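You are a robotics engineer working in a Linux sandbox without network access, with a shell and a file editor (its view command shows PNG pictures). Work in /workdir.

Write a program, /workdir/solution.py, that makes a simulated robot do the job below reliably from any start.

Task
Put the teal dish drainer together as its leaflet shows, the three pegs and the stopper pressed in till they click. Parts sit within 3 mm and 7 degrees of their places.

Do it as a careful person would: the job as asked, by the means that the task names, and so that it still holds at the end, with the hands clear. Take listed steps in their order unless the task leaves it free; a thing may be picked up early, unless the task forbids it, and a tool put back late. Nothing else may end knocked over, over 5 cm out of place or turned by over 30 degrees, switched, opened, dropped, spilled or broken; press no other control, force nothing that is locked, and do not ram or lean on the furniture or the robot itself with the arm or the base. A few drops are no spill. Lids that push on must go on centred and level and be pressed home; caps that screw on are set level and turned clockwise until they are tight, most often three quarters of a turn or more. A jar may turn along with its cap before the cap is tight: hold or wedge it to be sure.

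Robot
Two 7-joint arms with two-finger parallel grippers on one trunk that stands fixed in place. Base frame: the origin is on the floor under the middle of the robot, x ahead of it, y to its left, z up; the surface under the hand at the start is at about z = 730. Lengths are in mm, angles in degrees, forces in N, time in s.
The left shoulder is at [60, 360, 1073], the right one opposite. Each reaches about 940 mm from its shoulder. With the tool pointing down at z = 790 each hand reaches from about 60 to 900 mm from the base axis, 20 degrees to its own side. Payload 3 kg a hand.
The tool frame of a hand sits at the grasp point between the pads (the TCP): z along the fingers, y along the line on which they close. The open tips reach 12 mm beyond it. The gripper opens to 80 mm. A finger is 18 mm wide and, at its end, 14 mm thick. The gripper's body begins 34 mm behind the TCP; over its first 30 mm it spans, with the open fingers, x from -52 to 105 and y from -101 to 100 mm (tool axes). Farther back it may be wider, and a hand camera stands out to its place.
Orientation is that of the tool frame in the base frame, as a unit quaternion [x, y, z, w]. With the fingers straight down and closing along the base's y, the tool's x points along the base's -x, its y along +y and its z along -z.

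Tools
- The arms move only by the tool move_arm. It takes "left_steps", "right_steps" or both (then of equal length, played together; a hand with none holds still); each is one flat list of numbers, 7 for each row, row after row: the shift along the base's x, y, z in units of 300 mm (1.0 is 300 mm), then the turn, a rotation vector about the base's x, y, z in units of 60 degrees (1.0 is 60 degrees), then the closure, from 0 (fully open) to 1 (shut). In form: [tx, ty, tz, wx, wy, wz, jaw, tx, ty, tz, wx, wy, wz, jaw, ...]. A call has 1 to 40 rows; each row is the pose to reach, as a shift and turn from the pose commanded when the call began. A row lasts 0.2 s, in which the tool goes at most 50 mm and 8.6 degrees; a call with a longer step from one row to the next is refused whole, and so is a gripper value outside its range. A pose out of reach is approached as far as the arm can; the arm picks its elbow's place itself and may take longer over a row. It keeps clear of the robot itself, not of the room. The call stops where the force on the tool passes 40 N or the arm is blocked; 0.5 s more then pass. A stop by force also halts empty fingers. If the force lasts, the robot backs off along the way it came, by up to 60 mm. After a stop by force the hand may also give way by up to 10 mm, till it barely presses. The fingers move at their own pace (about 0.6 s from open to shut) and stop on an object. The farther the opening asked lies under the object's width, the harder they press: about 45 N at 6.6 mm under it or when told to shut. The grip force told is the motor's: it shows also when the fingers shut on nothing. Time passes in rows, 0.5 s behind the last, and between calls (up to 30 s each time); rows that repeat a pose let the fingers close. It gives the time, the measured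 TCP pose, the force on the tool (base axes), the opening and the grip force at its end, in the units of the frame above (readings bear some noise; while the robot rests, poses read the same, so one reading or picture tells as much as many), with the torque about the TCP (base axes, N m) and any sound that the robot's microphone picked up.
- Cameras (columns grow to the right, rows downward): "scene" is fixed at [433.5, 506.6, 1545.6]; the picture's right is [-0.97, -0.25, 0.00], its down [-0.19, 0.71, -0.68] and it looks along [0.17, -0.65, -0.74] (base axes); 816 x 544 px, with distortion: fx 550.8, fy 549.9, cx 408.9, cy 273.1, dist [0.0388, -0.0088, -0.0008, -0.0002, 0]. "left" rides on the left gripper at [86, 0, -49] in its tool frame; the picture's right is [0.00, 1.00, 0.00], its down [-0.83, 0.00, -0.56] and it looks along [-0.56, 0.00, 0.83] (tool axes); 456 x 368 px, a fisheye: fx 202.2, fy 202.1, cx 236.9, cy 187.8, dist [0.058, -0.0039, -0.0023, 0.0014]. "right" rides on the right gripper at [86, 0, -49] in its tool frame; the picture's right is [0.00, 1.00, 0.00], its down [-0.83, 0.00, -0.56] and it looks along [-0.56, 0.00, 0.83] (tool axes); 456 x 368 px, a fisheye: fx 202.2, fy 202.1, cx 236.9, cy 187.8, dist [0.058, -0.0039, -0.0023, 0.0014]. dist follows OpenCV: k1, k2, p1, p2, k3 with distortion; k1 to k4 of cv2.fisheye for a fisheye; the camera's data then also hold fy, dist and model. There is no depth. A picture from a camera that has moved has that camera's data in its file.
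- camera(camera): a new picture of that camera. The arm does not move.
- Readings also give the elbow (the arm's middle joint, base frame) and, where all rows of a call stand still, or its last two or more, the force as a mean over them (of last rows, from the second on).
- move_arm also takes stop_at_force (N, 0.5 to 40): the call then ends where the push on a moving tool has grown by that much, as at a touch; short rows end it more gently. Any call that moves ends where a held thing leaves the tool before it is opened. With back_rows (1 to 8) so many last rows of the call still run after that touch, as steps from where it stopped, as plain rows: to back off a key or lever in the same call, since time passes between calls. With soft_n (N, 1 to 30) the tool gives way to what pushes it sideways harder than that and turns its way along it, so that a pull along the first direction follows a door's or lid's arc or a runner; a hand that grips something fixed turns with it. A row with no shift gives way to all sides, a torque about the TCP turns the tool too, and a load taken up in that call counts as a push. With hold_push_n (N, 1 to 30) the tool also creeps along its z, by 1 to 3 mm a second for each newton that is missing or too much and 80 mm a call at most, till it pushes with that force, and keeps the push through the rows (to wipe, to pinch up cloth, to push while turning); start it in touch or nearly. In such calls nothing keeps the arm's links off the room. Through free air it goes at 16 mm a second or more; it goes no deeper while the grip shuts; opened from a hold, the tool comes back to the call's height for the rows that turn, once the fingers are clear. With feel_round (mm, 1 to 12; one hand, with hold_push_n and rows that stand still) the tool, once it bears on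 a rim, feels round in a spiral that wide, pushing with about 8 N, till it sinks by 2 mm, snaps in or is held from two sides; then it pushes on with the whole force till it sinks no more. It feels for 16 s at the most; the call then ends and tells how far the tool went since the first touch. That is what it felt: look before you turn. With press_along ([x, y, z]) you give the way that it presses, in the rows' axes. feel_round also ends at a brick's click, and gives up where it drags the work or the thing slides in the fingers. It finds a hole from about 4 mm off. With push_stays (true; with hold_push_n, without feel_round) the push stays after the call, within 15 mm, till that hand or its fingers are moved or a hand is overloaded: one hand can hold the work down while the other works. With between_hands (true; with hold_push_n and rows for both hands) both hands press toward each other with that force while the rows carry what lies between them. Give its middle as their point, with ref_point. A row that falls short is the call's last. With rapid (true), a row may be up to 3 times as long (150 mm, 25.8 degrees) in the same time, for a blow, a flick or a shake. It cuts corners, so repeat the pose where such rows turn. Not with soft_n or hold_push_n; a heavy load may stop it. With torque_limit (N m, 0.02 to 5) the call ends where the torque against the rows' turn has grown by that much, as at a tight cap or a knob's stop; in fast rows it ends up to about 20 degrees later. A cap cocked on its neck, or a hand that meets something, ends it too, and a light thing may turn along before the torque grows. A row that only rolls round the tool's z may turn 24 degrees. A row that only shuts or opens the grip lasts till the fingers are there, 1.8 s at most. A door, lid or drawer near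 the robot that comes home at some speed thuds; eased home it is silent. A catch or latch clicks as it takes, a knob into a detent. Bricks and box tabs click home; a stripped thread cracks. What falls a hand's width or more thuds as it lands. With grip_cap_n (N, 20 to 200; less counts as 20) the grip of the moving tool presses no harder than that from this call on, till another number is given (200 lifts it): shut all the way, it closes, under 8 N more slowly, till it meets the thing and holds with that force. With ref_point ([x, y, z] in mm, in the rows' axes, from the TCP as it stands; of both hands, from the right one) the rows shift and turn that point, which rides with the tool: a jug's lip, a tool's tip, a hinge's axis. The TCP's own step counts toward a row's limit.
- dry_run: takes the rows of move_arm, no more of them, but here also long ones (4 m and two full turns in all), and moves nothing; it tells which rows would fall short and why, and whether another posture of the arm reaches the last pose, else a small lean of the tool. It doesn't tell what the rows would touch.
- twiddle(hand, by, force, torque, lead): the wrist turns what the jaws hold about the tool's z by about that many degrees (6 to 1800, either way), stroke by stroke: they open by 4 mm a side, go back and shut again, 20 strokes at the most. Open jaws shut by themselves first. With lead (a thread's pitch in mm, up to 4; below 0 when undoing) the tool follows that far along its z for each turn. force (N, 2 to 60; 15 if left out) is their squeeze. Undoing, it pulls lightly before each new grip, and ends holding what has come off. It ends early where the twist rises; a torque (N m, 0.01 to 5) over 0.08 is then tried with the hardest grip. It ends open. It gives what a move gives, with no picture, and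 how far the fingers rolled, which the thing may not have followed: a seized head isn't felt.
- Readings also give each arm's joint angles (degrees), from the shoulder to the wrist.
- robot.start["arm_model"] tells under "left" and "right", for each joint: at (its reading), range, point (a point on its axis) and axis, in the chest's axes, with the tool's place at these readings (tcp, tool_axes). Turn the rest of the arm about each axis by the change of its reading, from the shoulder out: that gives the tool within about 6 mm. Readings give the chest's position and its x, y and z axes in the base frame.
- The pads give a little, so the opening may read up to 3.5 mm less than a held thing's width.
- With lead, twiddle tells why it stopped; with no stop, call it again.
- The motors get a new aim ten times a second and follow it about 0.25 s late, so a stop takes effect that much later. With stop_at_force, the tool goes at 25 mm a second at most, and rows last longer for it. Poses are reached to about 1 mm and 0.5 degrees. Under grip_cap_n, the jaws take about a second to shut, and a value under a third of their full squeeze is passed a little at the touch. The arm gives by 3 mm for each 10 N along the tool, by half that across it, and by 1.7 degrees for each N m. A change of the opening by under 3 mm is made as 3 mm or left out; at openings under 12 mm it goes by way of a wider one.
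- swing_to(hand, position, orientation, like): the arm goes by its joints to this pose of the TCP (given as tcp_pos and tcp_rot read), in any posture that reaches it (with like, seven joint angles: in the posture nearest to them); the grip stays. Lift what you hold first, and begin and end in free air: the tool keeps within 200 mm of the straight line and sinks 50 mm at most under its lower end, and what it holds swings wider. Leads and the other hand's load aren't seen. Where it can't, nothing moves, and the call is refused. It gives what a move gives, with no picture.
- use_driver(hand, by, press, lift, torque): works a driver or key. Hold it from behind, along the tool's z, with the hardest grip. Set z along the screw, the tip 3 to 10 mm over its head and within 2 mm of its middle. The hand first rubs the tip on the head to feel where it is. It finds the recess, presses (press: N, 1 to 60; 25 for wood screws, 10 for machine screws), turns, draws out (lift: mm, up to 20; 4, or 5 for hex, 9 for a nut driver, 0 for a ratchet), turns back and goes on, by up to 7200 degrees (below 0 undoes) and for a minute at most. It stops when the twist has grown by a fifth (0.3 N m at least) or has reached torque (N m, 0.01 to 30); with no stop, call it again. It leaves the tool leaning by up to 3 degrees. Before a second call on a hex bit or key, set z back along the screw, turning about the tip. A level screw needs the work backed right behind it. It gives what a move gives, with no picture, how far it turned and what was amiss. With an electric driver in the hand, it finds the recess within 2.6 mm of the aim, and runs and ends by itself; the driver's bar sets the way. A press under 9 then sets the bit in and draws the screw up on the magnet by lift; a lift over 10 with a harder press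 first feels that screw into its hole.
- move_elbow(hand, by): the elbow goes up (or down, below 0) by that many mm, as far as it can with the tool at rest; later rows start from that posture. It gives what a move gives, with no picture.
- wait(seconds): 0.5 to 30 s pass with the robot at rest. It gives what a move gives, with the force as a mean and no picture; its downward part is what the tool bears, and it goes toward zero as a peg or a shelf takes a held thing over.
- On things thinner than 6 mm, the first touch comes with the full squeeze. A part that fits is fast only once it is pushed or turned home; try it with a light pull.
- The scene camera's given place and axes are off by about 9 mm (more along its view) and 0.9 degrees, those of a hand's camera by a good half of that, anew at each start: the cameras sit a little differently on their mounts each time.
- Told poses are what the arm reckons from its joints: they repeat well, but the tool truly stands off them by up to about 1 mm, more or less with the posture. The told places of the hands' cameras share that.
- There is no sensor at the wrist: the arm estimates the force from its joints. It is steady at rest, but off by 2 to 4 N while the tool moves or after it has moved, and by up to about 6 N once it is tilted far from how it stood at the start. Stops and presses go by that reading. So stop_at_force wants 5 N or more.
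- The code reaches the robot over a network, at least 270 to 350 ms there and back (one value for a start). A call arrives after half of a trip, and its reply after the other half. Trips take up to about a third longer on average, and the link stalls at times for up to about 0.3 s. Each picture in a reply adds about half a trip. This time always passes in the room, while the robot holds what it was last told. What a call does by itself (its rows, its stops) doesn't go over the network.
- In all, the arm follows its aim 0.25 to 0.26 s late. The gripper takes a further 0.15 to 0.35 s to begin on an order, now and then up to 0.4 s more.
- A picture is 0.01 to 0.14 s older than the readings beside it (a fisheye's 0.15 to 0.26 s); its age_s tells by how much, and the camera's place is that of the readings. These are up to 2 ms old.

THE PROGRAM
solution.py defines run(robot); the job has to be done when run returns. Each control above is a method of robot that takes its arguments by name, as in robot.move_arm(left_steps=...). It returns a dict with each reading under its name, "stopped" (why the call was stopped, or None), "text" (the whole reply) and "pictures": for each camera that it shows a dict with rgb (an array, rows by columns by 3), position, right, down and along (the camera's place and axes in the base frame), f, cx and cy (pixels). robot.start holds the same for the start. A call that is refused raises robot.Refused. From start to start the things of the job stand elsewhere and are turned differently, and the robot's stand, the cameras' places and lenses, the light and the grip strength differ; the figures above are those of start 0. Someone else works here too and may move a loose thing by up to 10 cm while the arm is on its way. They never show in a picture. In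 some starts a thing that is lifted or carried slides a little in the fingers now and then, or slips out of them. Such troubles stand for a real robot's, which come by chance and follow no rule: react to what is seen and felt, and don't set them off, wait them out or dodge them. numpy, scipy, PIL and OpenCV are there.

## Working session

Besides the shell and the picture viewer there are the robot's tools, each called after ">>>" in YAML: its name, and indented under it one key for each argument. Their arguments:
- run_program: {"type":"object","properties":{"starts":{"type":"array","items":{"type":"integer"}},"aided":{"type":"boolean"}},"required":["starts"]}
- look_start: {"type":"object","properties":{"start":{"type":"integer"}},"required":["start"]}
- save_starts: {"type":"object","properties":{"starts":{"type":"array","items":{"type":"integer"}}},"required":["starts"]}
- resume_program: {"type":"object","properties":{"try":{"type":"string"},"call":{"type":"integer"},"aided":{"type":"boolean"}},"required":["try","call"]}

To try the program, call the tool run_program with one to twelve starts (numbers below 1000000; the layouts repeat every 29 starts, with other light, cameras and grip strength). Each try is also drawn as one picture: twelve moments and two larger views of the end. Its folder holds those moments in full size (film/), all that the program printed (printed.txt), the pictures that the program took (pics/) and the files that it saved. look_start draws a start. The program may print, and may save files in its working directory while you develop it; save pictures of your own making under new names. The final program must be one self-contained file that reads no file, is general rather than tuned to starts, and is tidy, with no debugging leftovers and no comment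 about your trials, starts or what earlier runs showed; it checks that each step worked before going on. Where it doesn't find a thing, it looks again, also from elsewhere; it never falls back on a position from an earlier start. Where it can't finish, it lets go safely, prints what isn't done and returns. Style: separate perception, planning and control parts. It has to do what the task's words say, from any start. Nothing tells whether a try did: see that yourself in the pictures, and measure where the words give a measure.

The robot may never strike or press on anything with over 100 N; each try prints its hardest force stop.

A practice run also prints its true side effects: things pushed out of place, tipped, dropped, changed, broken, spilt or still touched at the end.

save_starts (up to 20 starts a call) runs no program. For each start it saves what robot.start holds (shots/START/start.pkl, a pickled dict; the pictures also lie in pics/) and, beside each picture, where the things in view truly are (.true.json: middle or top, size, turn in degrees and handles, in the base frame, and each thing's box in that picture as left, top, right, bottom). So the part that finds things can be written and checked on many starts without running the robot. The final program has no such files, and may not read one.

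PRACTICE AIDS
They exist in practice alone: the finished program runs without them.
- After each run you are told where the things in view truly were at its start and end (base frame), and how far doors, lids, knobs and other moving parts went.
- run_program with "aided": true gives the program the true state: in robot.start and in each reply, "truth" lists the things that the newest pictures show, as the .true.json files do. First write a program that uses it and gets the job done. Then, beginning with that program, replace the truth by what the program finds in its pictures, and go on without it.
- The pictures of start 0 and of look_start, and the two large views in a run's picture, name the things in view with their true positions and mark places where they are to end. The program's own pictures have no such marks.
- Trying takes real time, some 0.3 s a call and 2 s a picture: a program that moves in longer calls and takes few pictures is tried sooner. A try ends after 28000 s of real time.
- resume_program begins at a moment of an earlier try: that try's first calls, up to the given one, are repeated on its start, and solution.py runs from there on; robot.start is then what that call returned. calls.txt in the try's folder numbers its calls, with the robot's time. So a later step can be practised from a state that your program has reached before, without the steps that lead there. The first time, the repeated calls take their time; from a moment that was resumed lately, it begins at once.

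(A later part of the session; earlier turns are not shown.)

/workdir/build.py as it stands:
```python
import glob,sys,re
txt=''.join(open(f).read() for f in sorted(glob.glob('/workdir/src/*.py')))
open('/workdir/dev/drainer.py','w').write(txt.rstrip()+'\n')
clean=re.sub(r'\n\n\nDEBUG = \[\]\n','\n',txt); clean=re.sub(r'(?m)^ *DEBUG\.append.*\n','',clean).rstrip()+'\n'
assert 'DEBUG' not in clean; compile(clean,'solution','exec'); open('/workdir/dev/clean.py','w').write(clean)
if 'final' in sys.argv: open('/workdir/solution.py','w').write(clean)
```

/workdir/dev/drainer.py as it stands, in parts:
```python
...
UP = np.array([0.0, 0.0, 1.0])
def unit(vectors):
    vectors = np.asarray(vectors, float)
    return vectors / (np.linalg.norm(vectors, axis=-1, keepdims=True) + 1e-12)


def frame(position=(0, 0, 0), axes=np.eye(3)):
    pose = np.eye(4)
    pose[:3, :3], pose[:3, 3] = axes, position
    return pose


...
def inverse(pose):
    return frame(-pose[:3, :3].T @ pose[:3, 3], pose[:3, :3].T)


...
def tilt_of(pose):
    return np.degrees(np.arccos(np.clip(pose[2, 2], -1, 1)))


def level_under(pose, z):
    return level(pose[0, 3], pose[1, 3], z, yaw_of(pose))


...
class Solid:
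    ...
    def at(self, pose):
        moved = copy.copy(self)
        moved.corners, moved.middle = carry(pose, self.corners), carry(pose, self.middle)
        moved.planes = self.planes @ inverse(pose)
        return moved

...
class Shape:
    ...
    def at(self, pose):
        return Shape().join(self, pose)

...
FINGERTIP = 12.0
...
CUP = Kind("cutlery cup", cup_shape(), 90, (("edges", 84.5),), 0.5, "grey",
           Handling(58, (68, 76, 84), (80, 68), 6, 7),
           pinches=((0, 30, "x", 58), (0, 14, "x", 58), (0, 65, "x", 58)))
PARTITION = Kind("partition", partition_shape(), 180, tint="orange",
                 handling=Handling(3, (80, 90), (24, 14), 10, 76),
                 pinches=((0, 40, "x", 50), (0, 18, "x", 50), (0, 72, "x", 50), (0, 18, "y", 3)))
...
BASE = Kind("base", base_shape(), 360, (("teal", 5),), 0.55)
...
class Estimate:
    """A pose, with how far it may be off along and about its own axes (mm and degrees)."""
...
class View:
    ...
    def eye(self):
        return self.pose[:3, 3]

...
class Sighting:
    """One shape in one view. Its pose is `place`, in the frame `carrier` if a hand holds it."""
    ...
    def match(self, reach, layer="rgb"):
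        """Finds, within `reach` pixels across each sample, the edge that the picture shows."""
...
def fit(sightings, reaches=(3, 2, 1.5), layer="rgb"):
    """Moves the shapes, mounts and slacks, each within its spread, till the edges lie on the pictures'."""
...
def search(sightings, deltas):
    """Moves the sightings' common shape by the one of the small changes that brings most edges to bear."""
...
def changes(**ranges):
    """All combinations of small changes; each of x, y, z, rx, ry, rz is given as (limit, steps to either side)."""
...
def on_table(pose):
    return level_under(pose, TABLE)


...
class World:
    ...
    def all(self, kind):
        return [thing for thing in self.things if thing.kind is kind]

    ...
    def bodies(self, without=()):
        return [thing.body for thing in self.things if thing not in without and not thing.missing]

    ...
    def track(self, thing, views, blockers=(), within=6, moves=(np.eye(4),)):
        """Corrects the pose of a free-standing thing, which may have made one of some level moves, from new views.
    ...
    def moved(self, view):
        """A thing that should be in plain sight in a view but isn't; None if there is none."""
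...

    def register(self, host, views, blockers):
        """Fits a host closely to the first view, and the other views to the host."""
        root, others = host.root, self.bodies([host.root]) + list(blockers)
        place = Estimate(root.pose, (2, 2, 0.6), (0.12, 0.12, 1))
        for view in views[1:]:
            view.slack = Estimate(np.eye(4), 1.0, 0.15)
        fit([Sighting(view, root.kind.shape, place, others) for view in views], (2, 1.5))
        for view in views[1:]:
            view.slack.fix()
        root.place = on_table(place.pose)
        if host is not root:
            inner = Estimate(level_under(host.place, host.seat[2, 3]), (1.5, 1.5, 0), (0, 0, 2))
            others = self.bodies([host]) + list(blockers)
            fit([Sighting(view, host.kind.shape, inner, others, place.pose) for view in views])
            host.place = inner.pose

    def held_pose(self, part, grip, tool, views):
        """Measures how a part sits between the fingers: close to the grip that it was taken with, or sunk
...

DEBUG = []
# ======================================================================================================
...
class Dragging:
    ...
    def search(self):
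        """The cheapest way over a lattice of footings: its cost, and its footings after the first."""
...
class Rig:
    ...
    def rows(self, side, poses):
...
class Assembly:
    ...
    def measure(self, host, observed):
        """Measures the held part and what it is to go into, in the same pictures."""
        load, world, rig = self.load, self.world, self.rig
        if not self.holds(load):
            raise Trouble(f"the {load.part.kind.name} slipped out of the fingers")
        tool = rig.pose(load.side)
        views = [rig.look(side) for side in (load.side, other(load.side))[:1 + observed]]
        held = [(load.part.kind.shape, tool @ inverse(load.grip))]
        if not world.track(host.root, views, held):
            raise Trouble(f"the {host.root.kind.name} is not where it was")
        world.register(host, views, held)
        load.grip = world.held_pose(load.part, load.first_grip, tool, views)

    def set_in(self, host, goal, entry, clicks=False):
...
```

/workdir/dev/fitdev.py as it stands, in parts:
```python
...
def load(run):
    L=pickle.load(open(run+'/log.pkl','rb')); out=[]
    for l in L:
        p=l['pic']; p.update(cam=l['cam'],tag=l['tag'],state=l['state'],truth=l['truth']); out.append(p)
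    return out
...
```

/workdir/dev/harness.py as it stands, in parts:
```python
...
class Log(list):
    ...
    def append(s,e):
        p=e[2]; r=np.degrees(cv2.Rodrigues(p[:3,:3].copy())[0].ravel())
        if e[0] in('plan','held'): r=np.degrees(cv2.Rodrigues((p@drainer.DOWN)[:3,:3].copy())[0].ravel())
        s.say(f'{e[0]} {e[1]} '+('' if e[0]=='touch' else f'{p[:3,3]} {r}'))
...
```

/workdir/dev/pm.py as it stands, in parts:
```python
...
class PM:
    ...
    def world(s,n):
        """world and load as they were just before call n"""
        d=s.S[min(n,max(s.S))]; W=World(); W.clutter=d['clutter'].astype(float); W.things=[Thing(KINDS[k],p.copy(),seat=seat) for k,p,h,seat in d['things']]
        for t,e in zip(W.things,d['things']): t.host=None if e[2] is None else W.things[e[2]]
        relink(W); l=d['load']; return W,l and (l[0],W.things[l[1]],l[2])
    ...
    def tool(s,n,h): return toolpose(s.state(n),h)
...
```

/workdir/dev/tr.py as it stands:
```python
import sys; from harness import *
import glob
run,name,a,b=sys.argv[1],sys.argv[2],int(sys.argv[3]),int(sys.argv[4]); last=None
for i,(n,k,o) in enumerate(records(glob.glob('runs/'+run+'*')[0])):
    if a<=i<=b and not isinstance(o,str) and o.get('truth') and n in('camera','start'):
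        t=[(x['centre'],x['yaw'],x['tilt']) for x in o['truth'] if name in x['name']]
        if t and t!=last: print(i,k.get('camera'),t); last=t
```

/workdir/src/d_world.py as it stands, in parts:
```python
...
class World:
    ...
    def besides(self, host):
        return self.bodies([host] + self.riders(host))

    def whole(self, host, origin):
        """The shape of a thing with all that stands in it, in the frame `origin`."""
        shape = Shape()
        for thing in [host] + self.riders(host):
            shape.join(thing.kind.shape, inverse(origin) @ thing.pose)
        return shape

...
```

```bash
cd /workdir; python3 dev/summ.py 025 | cut -c1-1500; grep -n "placed.*par\|cands\|find par" runs/025_start195/dbg.txt | cut -c1-260
```

```text
025_start176  |45 sto r4.3 t1.7 p1.7 placed 0.51 sto [ 0.2 -0.3 0.8] [-0.2 -0.2 -0. ] @79 NOTE thumb 2.3 True  [0. 0. 0.] [0. 0. 0.] |84 DRA l2.1 |96 rai l4.5 t0.4 p0.4 |121 DRA l3.2 |133 rai l3.1 t0.4 p0.3 |159 div l2.9 t-0.2 p-0.2 |185 div l4.1 t-0.3 p-0.3 |211 div l4.1 t0.2 p-0.1 |237 div l4.1 t-0.2 p-0.2 |263 div l3.8 t0.1 p-0.0 |289 peg r3.1 t1.2 p1.0 |316 peg r3.5 t2.3 p2.0 |344 peg r4.0 t2.1 p1.9 |371 bru r2.5 t0.0 p-0.2 |395 cut r4.1 t7.5 t0.1 p-0.1 |425 par r3.1 t1.1 p0.7 @491 PRINT The drainer is together. @491 cpu 103 mem 397 

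025_start179  |47 sto l3.0 t4.9 p4.3 t4.6 p4.1 t4.4 p0.4 placed 0.49 sto [-0.2 0.1 -0.3] [ 0.1 0.2 -0. ] |89 rai l3.9 t-0.2 p-0.3 |115 DRA l1.8 |128 rai l2.5 t-0.4 p-0.4 |155 div l3.3 t-0.5 p-0.6 |180 div l4.5 t0.1 p0.1 |207 div l4.5 t-0.0 p-0.2 |234 div l3.4 t-0.0 p-0.0 |261 div l4.2 t-0.2 p-0.3 |288 peg r2.7 t1.5 p1.4 |316 peg r3.5 t2.0 p1.8 |343 peg r4.9 t1.9 p1.7 |371 bru r2.5 t-0.2 p-0.3 |397 cut r2.7 t-0.5 p-0.6 |420 par r2.8 t0.5 p0.5 placed 0.61 par [ 1.7 -0.9 0.7] [-0.2 -1. 0.7] @487 PRINT The drainer is together. @487 cpu 98 mem 404 

025_start181  |42 sto r3.0 t3.7 p1.6 placed 0.49 sto [ 0. -0. 1.] [ 0.1 -0.2 -0. ] @75 NOTE thumb 1.8 True  [0. 0. 0.] [0. 0. 0.] |80 rai l4.0 t10.0 t-0.4 p-0.4 |111 DRA l5.3 |123 rai l4.3 t-0.6 p-0.6 |149 div l3.0 t-0.4 p-0.5 |175 div l3.5 t-0.6 p-0.6 |201 div l3.5 t-0.7 p-0.9 |227 div l3.5 t-0.6 p-0.6 |254 div l3.1 t-0.2 p-0.2 |281 peg r2.5 t1.7 p1.6 |309 peg r2.5 t2.4 p2.0 |336 peg r2.5 t2.3 p2.1 |362 bru r2.5 t-0.1 p-0.3 |390 cut r5.8 t8.0 t7.8 t8.1 t7.4 t8.1 t0.0 p0.0 |446 par r3.0 t74.6 t75.0 t76.6 t0.7 p0.6 placed 0.60 par [ 2. -0.4 -0.1] [ 0.2 -2. 0.5] @531 PRINT The drainer is together. @531 cpu 98 mem 410 

025_start183  |43 sto r3.7 t1.5 p1.3 placed 0.48 sto [-0.2 -0.4 0.4] [ 0.1 -0.2 0. ] |68 rai l4.9 t10.1 t0.1 p0.1 |101 DRA l2.4 |113 rai l2.9 t-0.2 p-0.2 |140 div l3.4 t-0.2 p-0.4 |164 div l3.9 t-0.4 p-0.4 |190 div l3.9 t-0.4 p-0.4 |217 div l3.9 t-0.3 p-0.7 |243 div l3.5 t-0.2 p-0.4 |271 peg r4.2 t2.1 p1.9 |297 peg r4.3 t1.7 p1.6 |322 peg r4.2 t1.8 p1.6 |351 bru r2.5 t-0.3 p-0.4 |375 cut r2.5 t-0.6 p-0.7 |403 par r2.7 t0.6 p0.5 @469 PRINT The drainer is together. @469 cpu 94 mem 398 

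025_start184  |45 sto r3.0 t1.5 p1.3 @79 NOTE thumb 2.0 True  [0. 0. 0.] [0. 0. 0.] |84 DRA l3.3 |98 rai l4.4 t-0.3 p-0.3 |123 DRA l4.0 |138 rai l2.7 t0.4 p0.4 |164 div l2.8 t-0.2 p-0.8 |189 div l4.1 t-0.3 p-0.3 |213 div l3.4 t-0.2 p-0.1 |237 div l3.0 t-0.8 p-0.9 |262 div l3.7 t-0.2 p-0.5 |286 peg r3.1 t2.1 p1.7 |311 peg r3.4 t2.2 p2.0 |337 peg r3.9 t1.7 p1.5 |362 bru r2.5 t0.0 p-0.2 |387 cut r2.7 t0.3 p0.0 |413 par r3.0 t76.8 t0.8 p0.7 placed 0.59 par [-0.4 -0.8 0.2] [-0.3 0. -0.6] @485 PRINT The drainer is together. @485 cpu 114 mem 410 

025_start192  |45 sto r3.3 t1.7 p1.6 @78 NOTE thumb 2.1 True  [0. 0. 0.] [0. 0. 0.] |82 rai l7.1 t-0.0 p-0.0 |110 DRA r2.7 @121 rail 0.84 [-0. -5.5 0. ] |124 rai r3.6 t-0.2 p-0.2 |149 div l2.9 t-0.4 p-0.4 |175 div l3.4 t-0.0 p-0.1 |201 div l3.4 t0.0 p-0.1 |227 div r4.4 t-0.1 p-0.1 |253 div r4.1 t-0.4 p-0.5 |277 peg r2.5 t2.3 p2.1 |302 peg r2.5 t1.9 p1.9 |329 peg r3.0 t2.6 p2.4 |356 bru r2.5 t0.3 p0.2 |382 cut r2.6 t7.8 t0.0 p-0.2 |413 par r3.1 t76.5 t76.6 t1.0 p0.6 placed 0.57 par [0.7 0.8 0.5] [ 0.7 -0.9 0.5] @494 PRINT The drainer is together. @494 cpu 97 mem 430 

025_start195  |45 sto r3.0 t1.3 p1.2 placed 0.54 sto [0.2 0.3 0.8] [ 0.2 0.5 -0. ] @77 NOTE thumb 1.7 True  [0. 0. 0.] [0. 0. 0.] |81 rai l7.9 t0.1 p0.1 |108 DRA l5.3 |120 rai l3.2 t0.3 p0.2 |147 div l2.9 t-0.6 p-0.6 |173 div l3.4 t-0.5 p-0.3 |197 div l4.2 t-0.8 p-0.8 |221 div l3.4 t-0.2 p-0.2 |247 div l3.1 t-0.1 p-0.4 |274 peg r3.0 t1.8 p1.5 |301 peg r3.2 t2.3 p2.1 |328 peg r3.5 t2.2 p1.8 |355 bru r4.9 t0.2 p0.1 |383 cut r2.9 t-0.3 p-0.3 |409 par r3.0 t0.8 p0.7 placed 0.57 par [ 2. -3.1 0. ] [-1.6 -1.7 -0.3] @503 NOTE find partition [0.03] [680.1  73.8 740.9] [0.2 2.6 1. ] @503 PRINT Looking again, as no partition is to be seen. @548 NOTE find partition [0.03] [684.5  73.2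 741.4] [-0.1 -0.5  0.9] @548 PRINT Looking again, as no partition is to be seen. @592 NOTE find partition [0.32] [685.   74.7 741.2] [ 0.8 -0.6  1.1] @592 PRINT Looking again, as no partition is to be seen. @670 NOTE find partition [0.03] [686.1  73.5 741.2] [ 0.1 -1.6  1. ] @670 PRINT Looking again, as no partition is to be seen. @715 NOTE find partition [0.03] [682.8  71.2 741.5] [-1.2  0.7  0.9] @715 PRINT Looking again, as no partition is to be seen. @759 NOTE find partition [0.4, 0.1] [684.3  75.1 741. ] [ 0.7 -0.2  1.4] placed 0.42 par [ 1.1 -1.2 -0.4] [-0.4 -1. 0.2] @800 PRINT The drainer is together. @800 cpu 332 mem 403 

025_start198  |45 sto r3.0 t1.7 p1.5 @80 NOTE thumb 2.0 True  [0. 0. 0.] [0. 0. 0.] |84 rai l3.8 t-0.1 p-0.1 |111 DRA l2.2 |123 rai l2.6 t0.0 p0.0 |150 div l3.3 t-0.5 p-0.4 |176 div l3.8 t-0.8 p-0.8 |200 div l3.8 t-0.7 p-0.6 |227 div l3.8 t-0.7 p-0.7 |254 div l3.4 t-0.4 p-0.6 |281 peg r2.5 t1.5 p1.5 |309 peg r2.7 t1.6 p1.6 |336 peg r3.9 t12.5 p1.6 |363 bru r2.6 t-0.3 p-0.3 |390 cut r3.0 t-0.2 p-0.4 |416 par r2.6 t0.9 p0.7 placed 0.58 par [-0. -0.4 0.4] [-0.3 -1. -0.5] @482 PRINT The drainer is together. @482 cpu 94 mem 407 

025_start199  |45 sto r5.5 t4.4 p1.7 |73 rai l5.8 t10.4 t0.2 p0.2 |104 DRA l2.5 |116 rai l3.1 t0.3 p0.4 |141 div l2.9 t-0.1 p-0.1 |167 div l3.4 t-0.1 p-0.1 |194 div l4.2 t-0.1 p-0.1 |222 div l4.2 t-0.2 p-0.2 |248 div l3.8 t-0.4 p-0.4 |274 peg r3.3 t2.2 p2.1 |300 peg r2.5 t2.0 p1.9 |325 peg r2.5 t2.1 p1.9 |352 bru r2.5 t-0.1 p-0.3 |378 cut r2.6 t7.7 t7.9 t7.8 t-0.4 p-0.4 |421 par r3.0 t0.9 p0.7 @488 PRINT The drainer is together. @488 cpu 95 mem 409 

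17:  44    94s placed 0.67 par [ 0.9 -0.3 -0.6] [-0.1 -0.5 -0. ]
169: 435  1061s placed 0.73 par [ 0.3 -0.5  0.8] [-0.2 -0.   0.1]
181: 477  1150s placed 0.57 par [ 2.  -3.1  0. ] [-1.6 -1.7 -0.3]
188: 503  1233s cands [(array([680.,  74., 741.]), 3, (0.03))] [0. 0. 0.] [0. 0. 0.]
189: 503  1233s NOTE find partition [0.03] [680.1  73.8 740.9] [0.2 2.6 1. ]
208: 548  1360s cands [(array([685.,  73., 741.]), 0, (0.03))] [0. 0. 0.] [0. 0. 0.]
209: 548  1360s NOTE find partition [0.03] [684.5  73.2 741.4] [-0.1 -0.5  0.9]
228: 592  1483s cands [(array([685.,  75., 741.]), 1, (0.32))] [0. 0. 0.] [0. 0. 0.]
229: 592  1483s NOTE find partition [0.32] [685.   74.7 741.2] [ 0.8 -0.6  1.1]
248: 670  1675s cands [(array([686.,  74., 741.]), 2, (0.03))] [0. 0. 0.] [0. 0. 0.]
249: 670  1675s NOTE find partition [0.03] [686.1  73.5 741.2] [ 0.1 -1.6  1. ]
268: 715  1802s cands [(array([683.,  71., 742.]), 1, (0.03))] [0. 0. 0.] [0. 0. 0.]
269: 715  1802s NOTE find partition [0.03] [682.8  71.2 741.5] [-1.2  0.7  0.9]
290: 759  1928s cands [(array([684.,  75., 741.]), 1, (0.4)), (array([ 857., -449.,  733.]), 21, (0.1)), (array([ 847., -452.,  739.]), 8, (0.07)), (array([ 857., -449.,  733.]), 21, (0.1)), (array([ 832., -449.,  848.]), 171, (0.02))] [0. 0. 0.] [0. 0. 0.]
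291: 759  1928s NOTE find partition [0.4, 0.1] [684.3  75.1 741. ] [ 0.7 -0.2  1.4]
303: 800  2045s placed 0.42 par [ 1.1 -1.2 -0.4] [-0.4 -1.   0.2]
```

```bash
cd /workdir && cat > dev/probes.py <<'EOF'
import sys,re,glob,collections
C=collections.defaultdict(list)
for d in sorted(sum([glob.glob(f'/workdir/runs/{a}_start*') for a in sys.argv[1:]],[])):
    cur=None
    for l in open(d+'/dbg.txt'):
        m=re.match(r" *(\d+) +\d+s plan \('(.*?)', '(.*?)', \(?([-\d.]+).*\] \[(.*)\]",l)
        if m: cur=[d[-3:]+':'+m[1]+m[3][0],0,m[5]]; C[m[2]].append(cur)
        elif ' touch ((' in l and cur: cur[1]+=1
for k,v in C.items():
    if k.islower(): print(k,sorted(collections.Counter(c[1] for c in v).items()),[(c[0],c[1]) for c in v if c[1]>2])
EOF
python3 dev/probes.py 022 023 024 025; sed -n '/^ 390/,/^ 470/p' runs/025_start181/dbg.txt | grep -v "^.*track" | cut -c1-110 | awk '!/dheld/ || (++n%3==1)'
```

```text
stopper [(0, 14), (1, 30), (3, 2), (10, 1)] [('151:91r', 10), ('169:45r', 3), ('179:47l', 3)]
rail [(0, 5), (1, 61), (2, 4)] []
divider [(0, 8), (1, 150)] []
peg [(0, 4), (1, 82), (2, 1)] []
brush pot [(0, 5), (1, 24)] []
cutlery cup [(0, 2), (1, 17), (2, 4), (3, 1), (4, 1), (6, 1), (7, 1)] [('120:441r', 3), ('161:482r', 7), ('181:390r', 6), ('199:378r', 4)]
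partition [(0, 3), (1, 19), (2, 1), (3, 1), (4, 1)] [('181:446r', 4), ('192:413r', 3)]
 390   926s plan ('cutlery cup', 'right', (5.8)) [ 0.   0.  86.4] [  0. -20.   0.]
 404   957s dheld 0.67 [ 0.5  0.3 -0.2] [-0.4 -0.2  0. ]
 407   964s touch ((8.0), array([0.2, 0.7])) 
 410   965s dheld 0.64 [ 0.6  0.4 -0.2] [-0.4 -0.2 -0.1]
 413   971s touch ((7.8), array([0.5, 0.2])) 
 416   972s dheld 0.66 [ 0.3  0.4 -0.1] [-0.4 -0.2 -0. ]
 419   979s touch ((8.1), array([ 0.9, -0. ])) 
 422   980s dheld 0.66 [ 0.5  0.6 -0. ] [-0.3 -0.2  0.1]
 425   986s touch ((7.4), array([0.2, 0.2])) 
 428   987s dheld 0.67 [ 0.5  0.6 -0.4] [-0.3 -0.2  0.1]
 431   994s touch ((8.1), array([-0.1,  0.7])) 
 434   995s dheld 0.66 [ 0.2  0.4 -0.2] [-0.4 -0.3 -0. ]
 437  1002s touch ((0.0), array([0.2, 0.8])) 
 438  1004s touch ('p', (0.0)) 
 445  1022s placed 0.65 cut [-0.1 -0.4 -0.4] [-0.2 -0.1 -0.5]
 446  1022s plan ('partition', 'right', (3.0)) [ 0.  0. 80.] [0. 0. 0.]
 459  1049s dheld 0.81 [-0.8  0.4 -0.1] [-0.1 -0.4  0.2]
 462  1055s touch ((74.6), array([ 0.2, -0.4])) 
 465  1056s dheld 0.84 [-0.6  0.4  0. ] [-0.1 -0.2  0.3]
 468  1062s touch ((75.0), array([0.2, 0.5])) 
 471  1064s dheld 0.78 [-1.   0.1 -0.3] [-0.2 -0.3  0.1]
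 474  1070s touch ((76.6), array([0.2, 0.6])) 
 477  1071s dheld 0.8 [-0.9  0.4 -0.3] [-0.1 -0.4  0.4]
 481  1083s touch ((0.7), array([1.2, 0.1])) 
 482  1085s touch ('p', (0.6)) 
 489  1103s placed 0.82 par [-0.4 -0.7 -0.1] [ 0.1 -0.7  0.4]
 531  1189s base [0.19, 0.23, 0.63] [ 524.8 -133.8  730. ] [-0.  -0.   1.9]
 531  1189s divider block [0.72, 0.38, 0.32, 0.41, 0.43, 0.72] [523.4 184.9 730. ] [  0.   -0.  114.3]
 531  1189s slotted block [0.65, 0.4, 0.26, 0.34, 0.22, 0.65] [ 640.8 -300.8  730. ] [-0. -0. 64.]
 531  1189s peg block [0.72, 0.27, 0.27, 0.58, 0.1, 0.72] [ 767.  -214.6  730. ] [-0.   0.  80.2]
 531  1189s placed 0.69 cut [-0.3 -0.1 -0.6] [ 0.1 -0.3  0.7]
 531  1189s placed 0.65 bru [ 0.4  0.4 -0.4] [-0.4  0.6 -0. ]
 531  1189s placed 0.77 div [ 0.4 -0.1 -1. ] [ 0.1  0.3 -0.3]
 531  1189s placed 0.72 div [ 0.6 -1.  -1.2] [-0.5  0.1 -0.1]
 531  1189s placed 0.70 div [ 0.3 -0.2 -0.9] [-0.3  0.2 -0.3]
 531  1189s placed 0.67 div [-0.1 -0.9 -0.6] [-0.5 -0.5  0. ]
 531  1189s placed 0.64 div [ 0.  -1.1 -0.9] [-0.3  0.3  0.3]
 531  1189s placed 0.60 par [ 2.  -0.4 -0.1] [ 0.2 -2.   0.5]
 531  1189s placed 0.73 rai [ 0.6  0.5 -0.5] [0.6 0.1 0.3]
 531  1189s placed 0.80 rai [ 0.4  0.3 -0.4] [-0.4 -0.3  0.1]
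 531  1189s placed 0.71 peg [-0.3 -0.1  0.6] [-0.2  0.  -0. ]
 531  1189s placed 0.66 peg [-0.3 -0.8  0.6] [-0.8  0.1  0. ]
 531  1189s placed 0.73 peg [-0.2 -0.1  0.7] [ 0.3  0.2 -0. ]
 531  1189s placed 0.81 sto [-0.1  0.2  0.3] [-0.5  1.4 -0. ]
 531  1189s PRINT The drainer is together.
 531  1189s cpu 98 mem 410
```

```bash
cd /workdir && export OMP_NUM_THREADS=1; sed -n '/^ 482/,/^ 560/p' runs/024_start161/dbg.txt | cut -c1-110 | awk '!/dheld/ || (++n%2==1)' | head -32; ./py dev/pm.py 024_start161 load 3 494-500; ./py dev/tr.py 024_start161 "cutlery" 480 560 | cut -c1-100
```

```text
 482  1168s plan ('cutlery cup', 'right', (2.6)) [ 0.  0. 68.] [ 0. -0. 90.]
 484  1201s track cutlery cup 0.66 [-0.1  0.4 -0. ] [ 0.   0.  -0.2]
 495  1227s track base 0.63 [-0.4 -0.7  0. ] [-0. -0.  0.]
 495  1227s dheld 0.59 [-0.3  0.4  0.2] [-0.1 -0.1  0.4]
 498  1233s touch ((7.3), array([ 0.8, -0.2])) 
 501  1235s track base 0.61 [ 0.9  1.6 -0. ] [-0.  -0.  -0.1]
 501  1235s dheld 0.62 [-0.1  0.4  0.2] [-0.   0.   0.3]
 504  1240s touch ((7.4), array([-0.4,  0.1])) 
 507  1242s track base 0.64 [ 0.5  1.8 -0. ] [-0. -0. -0.]
 507  1242s dheld 0.59 [-0.1  0.4 -0. ] [-0.1 -0.1  0.3]
 510  1248s touch ((7.7), array([-0.1, -0.3])) 
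 513  1249s track base 0.61 [0.6 1.5 0. ] [-0.  -0.  -0.1]
 513  1249s dheld 0.63 [-0.5  0.4  0.3] [ 0.1 -0.   0.2]
 516  1255s touch ((7.3), array([0.1, 0.2])) 
 519  1256s track base 0.63 [0.4 1.4 0. ] [-0. -0. -0.]
 519  1256s dheld 0.65 [-0.   0.2 -0.4] [-0.  -0.3  0.4]
 522  1262s touch ((7.7), array([ 0. , -0.8])) 
 525  1263s track base 0.63 [ 0.5 -0.9 -0. ] [-0.  -0.  -0.2]
 525  1263s dheld 0.62 [-0.4  0.3  0.2] [-0.1 -0.1  0.3]
 528  1269s touch ((7.5), array([0.2, 0.3])) 
 531  1270s track base 0.64 [ 0.1  1.7 -0. ] [-0. -0. -0.]
 531  1270s dheld 0.67 [-0.4  0.3 -0.4] [-0.  -0.   0.4]
 534  1277s touch ((0.3), array([0.1, 0.2])) 
 535  1280s touch ('p', (0.1)) 
 542  1298s track base 0.75 [0.7 0.  0. ] [-0.  -0.  -0.3]
 542  1298s placed 0.74 cut [0.1 0.3 0.1] [ 0.2 -0.   0.6]
 543  1298s plan ('partition', 'right', (3.1)) [ 0.  0. 80.] [0. 0. 0.]
 546  1304s track slotted block 0.73 [ 0.5 -0.   0. ] [-0.  0. -0.]
 552  1318s heard thud
 553  1320s NOTE DROPPED partition at [ 784.1 -294.8  932.4]
 553  1320s PRINT Looking again, as it was dropped for a test.
 593  1409s base [0.21, 0.17, 0.67] [528.6 -31.9 730. ] [ -0.   -0.  170.4]
484 right [([600.0, -378.0, 772.0], 18.0, 0)]
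494 right [([421.0, -73.0, 799.0], -10.0, 0)]
500 right [([424.0, -70.0, 799.0], -9.0, 0)]
506 right [([422.0, -70.0, 799.0], -9.0, 0)]
512 right [([423.0, -70.0, 799.0], -9.0, 0)]
518 right [([422.0, -72.0, 800.0], -9.0, 0)]
524 right [([421.0, -73.0, 799.0], -9.0, 0)]
530 right [([423.0, -71.0, 800.0], -9.0, 0)]
531 left [([422.0, -71.0, 800.0], -9.0, 0)]
539 right [([421.0, -71.0, 779.0], -9.0, 0)]
```

View /workdir/v/pm.png

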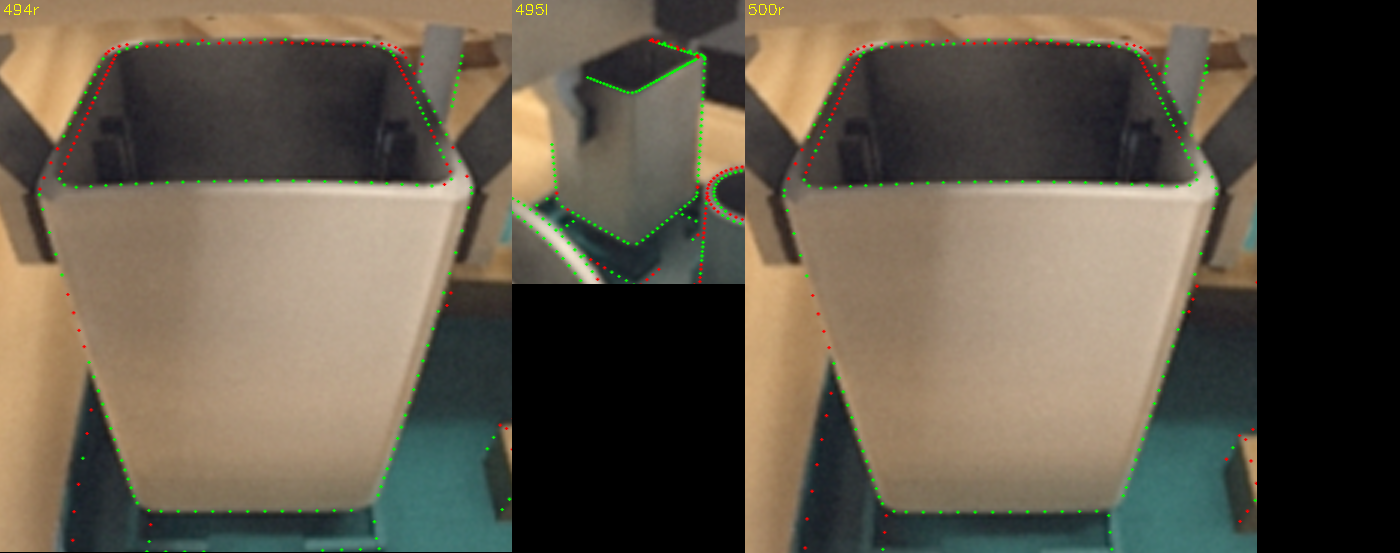

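```bash
cd /workdir && cp dev/drainer.py dev/drainer_old.py && python3 - <<'EOF'
def sub(f,a,b,n=1):
    s=open(f).read(); assert s.count(a)>=1,(f,a); open(f,'w').write(s.replace(a,b,n))
def between(f,a,b,new):
    s=open(f).read(); i=s.index(a); j=s.index(b,i); open(f,'w').write(s[:i]+new+s[j:])
F='src/d_world.py'
between(F,'    def register(','DEBUG = []','''    def held(self, part, grip, tool, views):
        """Finds how a part sits between the fingers: close to the grip that it was taken with, or sunk
        straight down, or slid along their faces and turned. Gives its sightings, placed in the tool's frame."""
        shape, others = part.kind.shape.at(inverse(grip)), self.bodies()
        depths = np.arange(-2, part.kind.height + FINGERTIP - grip[2, 3] - 1)
        sinking = np.outer(-depths, np.append(tool[2, :3], np.zeros(3)))
        sliding = (sinking[::2, None] + changes(x=(12, 7), ry=(12, 7))).reshape(-1, 6)
        found = []
        for doubt, deltas, shifts, turns in ((0, np.zeros((1, 6)), (0.7, 0.3, 0.3), 0.5),
                                             (0.05, sinking, (0.7, 0.3, 2), 0.5),
                                             (0.25, sliding, (4, 0.3, 4), (0.5, 4, 0.5))):
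            place = Estimate(np.eye(4), shifts, turns)
            sightings = [Sighting(view, shape, place, others, tool, 0.7) for view in views]
            search(sightings, deltas)
            place.moved[:] = 0
            found.append((fit(sightings, (4, 3, 2, 1.5)) - doubt, sightings))
            DEBUG.append(("dheld", round(found[-1][0] + doubt, 2), place.pose))
        borne, sightings = max(found, key=lambda pair: pair[0])
        return sightings if borne > 0.3 else []

    def register(self, host, part, grip, tool, views):
        """Fits a held part and the host that it is to go into together, as the first view, from the holding
        hand, has them. The other arm's reckoning may differ a little. Gives the tool's pose in the part's frame."""
        root, held = host.root, self.held(part, grip, tool, views)
        in_hand = held[0].place if held else Estimate(np.eye(4))
        blockers = [(part.kind.shape, tool @ in_hand.pose @ inverse(grip))]
        for view in views[1:]:
            view.slack = Estimate(np.eye(4), 1.0, 0.15)
        place = Estimate(root.pose, (2, 2, 0.6), (0.12, 0.12, 1))
        fit(held + [Sighting(view, root.kind.shape, place, self.bodies([root]) + blockers) for view in views], (2, 1.5))
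        root.place = on_table(place.pose)
        if host is not root:
            inner = Estimate(level_under(host.place, host.seat[2, 3]), (1.5, 1.5, 0), (0, 0, 2))
            others = self.bodies([host]) + blockers
            fit(held + [Sighting(view, host.kind.shape, inner, others, place.pose) for view in views])
            host.place = inner.pose
        return grip @ inverse(in_hand.pose)


''')
sub('src/g_job.py','''        world.register(host, views, held)
        load.grip = world.held_pose(load.part, load.first_grip, tool, views)
''','''        load.grip = world.register(host, load.part, load.first_grip, tool, views)
''')
EOF
python3 build.py; cat > dev/t_reg.py <<'EOF'
"""t_reg.py kinds RUN... : predicted tool place at the seat (as recorded, and redone) against where it was when seated"""
from t_find import *
import glob,pickle,collections
kinds=sys.argv[1].split(','); R=collections.defaultdict(list)
for d in sorted(sum([glob.glob(f'/workdir/runs/{a}*') for a in sys.argv[2:]],[])):
    P=PM(d.split('/')[-1]); first=None; drainer.DEBUG=D=[]; rows=[]
    for n in sorted(P.S):
        l=P.S[n]['load']
        if not l:
            if first is not None and rows:
                W,_=P.world(n); part=W.things[first[1]]; m=max(k for k in range(n) if P.L[k][0]=='move_arm' and P.L[k][1].get('hold_push_n')==10) if any(P.L[k][1].get('hold_push_n')==10 for k in range(rows[-1][0],n)) else None
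                if m and part.host:
                    end=P.tool(m,first[0]); ax=unit(end[:3,1]*[1,1,0]); B=np.array([np.cross(ax,UP),ax]); tip=inverse(end)
                    E=np.array([[B@(h@part.place@g-end)[:3,3] for h,g in r[1:]] for r in rows]); R[part.kind.name].append(E)
                    if len(rows)>2 or np.abs(E).max()>1.3: print(d[-3:],rows[0][0],part.kind.name[:3],'old',E[:,0].round(1).tolist(),'new',E[:,1].round(1).tolist(),flush=True)
            first=None; rows=[]; continue
        if first is None or first[:2]!=l[:2]: first=l; rows=[]
        if not(n+2<len(P.L) and P.L[n][0]=='camera' and P.L[n][1]['camera']==l[0] and P.L[n-1][0]!='camera'): continue
        W,(side,part,grip)=P.world(n); kind=part.kind; tool=P.tool(n,side)
        if kind.name[:3] not in kinds and 'all' not in kinds or tilt_of(tool@inverse(grip))>15 or tool[2,3]>930: continue
        V=[P.view(n)]+([P.view(n+1)] if P.L[n+1][0]=='camera' else []); hk=CUP if kind is PARTITION else BASE; host=W.all(hk)[0]
        W2,l2=P.world(n+len(V))
        if not l2 or not W.track(host.root,V,[(kind.shape,tool@inverse(grip))]): continue
        g=W.register(host,part,first[2],tool,V); rows.append((n,(W2.all(hk)[0].pose,l2[2]),(host.pose,g)))
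pickle.dump(dict(R),open(f'/tmp/reg_{sys.argv[2]}.pkl','wb'))
EOF
cat > dev/t_reg2.py <<'EOF'
import pickle,glob,collections,numpy as np
R=collections.defaultdict(list)
for f in glob.glob('/tmp/reg_*.pkl'):
    for k,v in pickle.load(open(f,'rb')).items(): R[k]+=v
np.set_printoptions(precision=2,suppress=True)
for k,v in R.items():
    E=np.array([e[0] for e in v]); print(k,len(E),'mean old/new',*E.mean(0),'rms',*np.sqrt((E**2).mean(0)),'max',*np.abs(E).max(0))
EOF
export OMP_NUM_THREADS=1; (./py dev/t_reg.py cut,par,sto,rai,bru 025 > /tmp/a.txt 2>&1 & ./py dev/t_reg.py cut,par,sto,rai,bru 024 023_start120 > /tmp/b.txt 2>&1; wait); cat /tmp/a.txt /tmp/b.txt; python3 dev/t_reg2.py
```

```text
179 60 sto old [[-0.6, 0.0], [-0.6, 0.0], [-0.8, 0.2]] new [[-0.6, 0.0], [-0.6, -0.0], [-0.9, 0.2]]
181 403 cut old [[-0.5, 0.3], [-0.8, 0.2], [-0.4, 0.1], [-0.9, 0.2], [-0.5, -0.1], [-0.5, 0.0]] new [[-0.6, 0.3], [-0.9, 0.2], [-0.6, 0.2], [-1.1, 0.2], [-0.7, -0.7], [-0.6, -1.0]]
181 458 par old [[-1.9, 0.4], [-1.8, -0.1], [-1.5, 0.5], [-1.3, 0.4]] new [[-1.5, 0.5], [-1.6, -0.0], [-1.0, 0.6], [-0.8, 0.5]]
183 363 bru old [[-1.4, 0.3]] new [[-1.4, 0.3]]
192 425 par old [[0.7, 0.8], [1.2, 0.7], [0.9, 0.6]] new [[0.8, 0.9], [1.2, 0.8], [0.9, 0.7]]
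199 390 cut old [[0.7, 0.2], [1.0, 0.3], [1.0, 0.3], [0.7, 0.4]] new [[0.4, -0.1], [0.8, 0.1], [0.8, -0.0], [0.5, 0.0]]
120 427 bru old [[-1.6, -0.3]] new [[-1.4, -0.4]]
120 452 cut old [[-1.6, 0.3], [-1.5, -0.1], [-1.6, -0.3]] new [[-1.6, -0.0], [-1.5, -0.2], [-1.5, -0.4]]
161 494 cut old [[1.2, -2.0], [1.4, -1.6], [1.2, -1.7], [0.8, -1.4], [-1.3, -1.6], [1.2, -1.0], [-1.5, -0.9]] new [[0.6, -1.8], [1.0, -1.5], [-1.1, -1.1], [0.5, -1.6], [-1.1, -0.8], [0.8, -1.5], [-1.5, -0.5]]
169 58 sto old [[-7.5, -1.2], [-7.8, -0.8], [-0.9, -0.8]] new [[-9.3, -1.1], [-9.1, -1.1], [-9.5, -1.1]]
stopper 19 mean old/new [-1.02  0.1 ] [-1.04  0.09] rms [1.86 0.41] [2.22 0.41] max [7.54 1.19] [9.26 1.13]
rail 36 mean old/new [-0.22 -0.1 ] [-0.2 -0.1] rms [0.51 0.5 ] [0.51 0.5 ] max [1.13 0.91] [1.15 0.84]
brush pot 15 mean old/new [-0.6   0.07] [-0.55  0.05] rms [0.86 0.56] [0.81 0.56] max [1.58 1.2 ] [1.4  1.17]
cutlery cup 15 mean old/new [-0.03  0.07] [-0.1  -0.06] rms [0.79 0.71] [0.73 0.64] max [1.63 2.01] [1.59 1.77]
partition 14 mean old/new [-0.15  0.47] [0.02 0.48] rms [0.72 0.71] [0.59 0.71] max [1.91 1.26] [1.5  1.27]
```

```bash
cd /workdir && export OMP_NUM_THREADS=1; ./py dev/pm.py 024_start161 all 1.5 500 501
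```

```text
(no output)
```

View /workdir/v/pm.png

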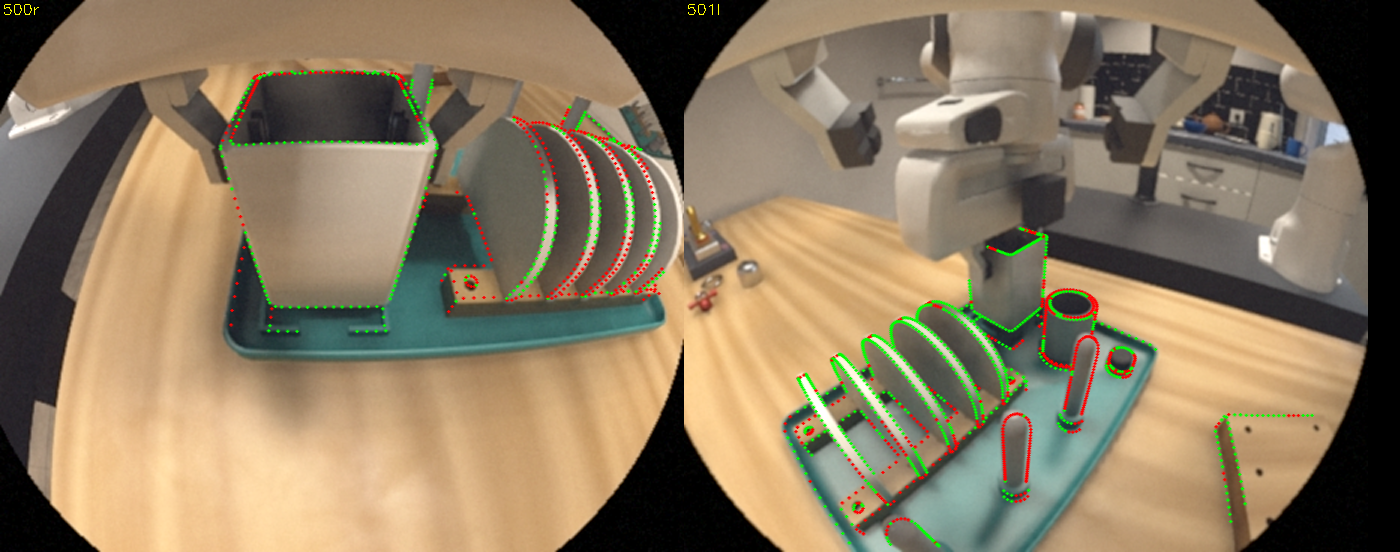

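```bash
cd /workdir && python3 - <<'EOF'
def sub(f,a,b,n=1):
    s=open(f).read(); assert s.count(a)>=1,(f,a); open(f,'w').write(s.replace(a,b,n))
F='src/d_world.py'
sub(F,'''        place = Estimate(root.pose, (2, 2, 0.6), (0.12, 0.12, 1))
        fit(held + [Sighting(view, root.kind.shape, place, self.bodies([root]) + blockers) for view in views], (2, 1.5))
''','''        shape, place = self.whole(root, root.pose), Estimate(root.pose, (2, 2, 0.6), (0.12, 0.12, 1))
        fit(held + [Sighting(view, shape, place, self.besides(root) + blockers) for view in views])
''')
EOF
python3 build.py; export OMP_NUM_THREADS=1; (./py dev/t_reg.py all 025 > /tmp/a.txt 2>&1 & ./py dev/t_reg.py all 024 023_start120 > /tmp/b.txt 2>&1; wait); cat /tmp/a.txt /tmp/b.txt; python3 dev/t_reg2.py
```

```text
179 60 sto old [[-0.6, 0.0], [-0.6, 0.0], [-0.8, 0.2]] new [[-0.6, 0.0], [-0.7, 0.0], [-0.9, 0.2]]
179 356 peg old [[-1.6, -0.4]] new [[-1.5, -0.2]]
181 403 cut old [[-0.5, 0.3], [-0.8, 0.2], [-0.4, 0.1], [-0.9, 0.2], [-0.5, -0.1], [-0.5, 0.0]] new [[-0.6, -0.5], [-0.6, -0.6], [-0.7, -0.4], [-0.7, -0.6], [-0.7, -0.7], [-0.6, -0.5]]
181 458 par old [[-1.9, 0.4], [-1.8, -0.1], [-1.5, 0.5], [-1.3, 0.4]] new [[-1.5, 0.3], [-1.6, -0.1], [-1.1, 0.3], [-0.9, 0.2]]
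183 363 bru old [[-1.4, 0.3]] new [[-1.3, 0.2]]
184 249 div old [[-0.4, -1.1]] new [[-0.2, -1.3]]
184 323 peg old [[-1.1, -0.4]] new [[-1.4, -0.4]]
192 239 div old [[-0.2, 1.3]] new [[-0.4, 1.6]]
192 288 peg old [[-0.3, 1.4]] new [[0.8, 1.9]]
192 425 par old [[0.7, 0.8], [1.2, 0.7], [0.9, 0.6]] new [[0.8, 0.5], [1.2, 0.5], [0.9, 0.4]]
195 313 peg old [[0.2, 1.1]] new [[0.4, 1.4]]
198 294 peg old [[-1.1, 0.9]] new [[-1.6, 1.0]]
199 207 div old [[0.8, -1.0]] new [[0.6, -1.3]]
199 390 cut old [[0.7, 0.2], [1.0, 0.3], [1.0, 0.3], [0.7, 0.4]] new [[-0.6, 0.4], [-0.2, 0.4], [-0.2, 0.5], [-0.2, 0.5]]
120 255 div old [[0.1, 1.4]] new [[1.4, 0.9]]
120 427 bru old [[-1.6, -0.3]] new [[-1.1, -0.6]]
120 452 cut old [[-1.6, 0.3], [-1.5, -0.1], [-1.6, -0.3]] new [[-1.5, 0.3], [-1.4, -0.2], [-1.4, -0.1]]
161 368 peg old [[-0.7, 1.0]] new [[-0.4, 1.4]]
161 494 cut old [[1.2, -2.0], [1.4, -1.6], [1.2, -1.7], [0.8, -1.4], [-1.3, -1.6], [1.2, -1.0], [-1.5, -0.9]] new [[-0.5, -0.6], [-0.4, -0.4], [-0.5, -0.5], [-0.8, -0.5], [-0.6, -0.4], [-0.4, -0.5], [-1.0, -0.3]]
163 278 peg old [[-0.3, 1.2]] new [[-0.2, 1.4]]
167 189 div old [[0.9, -0.3]] new [[1.3, -0.3]]
167 365 div old [[-0.8, 1.1]] new [[-1.3, 1.3]]
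168 326 peg old [[-1.7, 0.2]] new [[-1.1, 0.3]]
169 58 sto old [[-7.5, -1.2], [-7.8, -0.8], [-0.9, -0.8]] new [[-9.3, -1.1], [-9.1, -1.1], [-9.9, -1.1]]
169 283 div old [[-0.9, 0.6]] new [[-1.3, 0.6]]
171 405 peg old [[-1.4, -0.6]] new [[-1.6, -0.5]]
stopper 19 mean old/new [-1.02  0.1 ] [-1.08  0.12] rms [1.86 0.41] [2.23 0.43] max [7.54 1.19] [9.27 1.14]
rail 36 mean old/new [-0.22 -0.1 ] [-0.16 -0.12] rms [0.51 0.5 ] [0.58 0.51] max [1.13 0.91] [1.15 0.99]
divider 86 mean old/new [-0.36 -0.24] [-0.29 -0.19] rms [0.58 0.62] [0.63 0.64] max [1.16 1.37] [1.37 1.61]
peg 48 mean old/new [-0.5   0.29] [-0.32  0.34] rms [0.71 0.61] [0.69 0.71] max [1.73 1.41] [1.57 1.92]
brush pot 15 mean old/new [-0.6   0.07] [-0.4   0.04] rms [0.86 0.56] [0.74 0.58] max [1.58 1.2 ] [1.3  0.96]
cutlery cup 15 mean old/new [-0.03  0.07] [-0.13  0.1 ] rms [0.79 0.71] [0.84 0.6 ] max [1.63 2.01] [1.49 1.13]
partition 14 mean old/new [-0.15  0.47] [0.05 0.38] rms [0.72 0.71] [0.66 0.66] max [1.91 1.26] [1.55 1.23]
```

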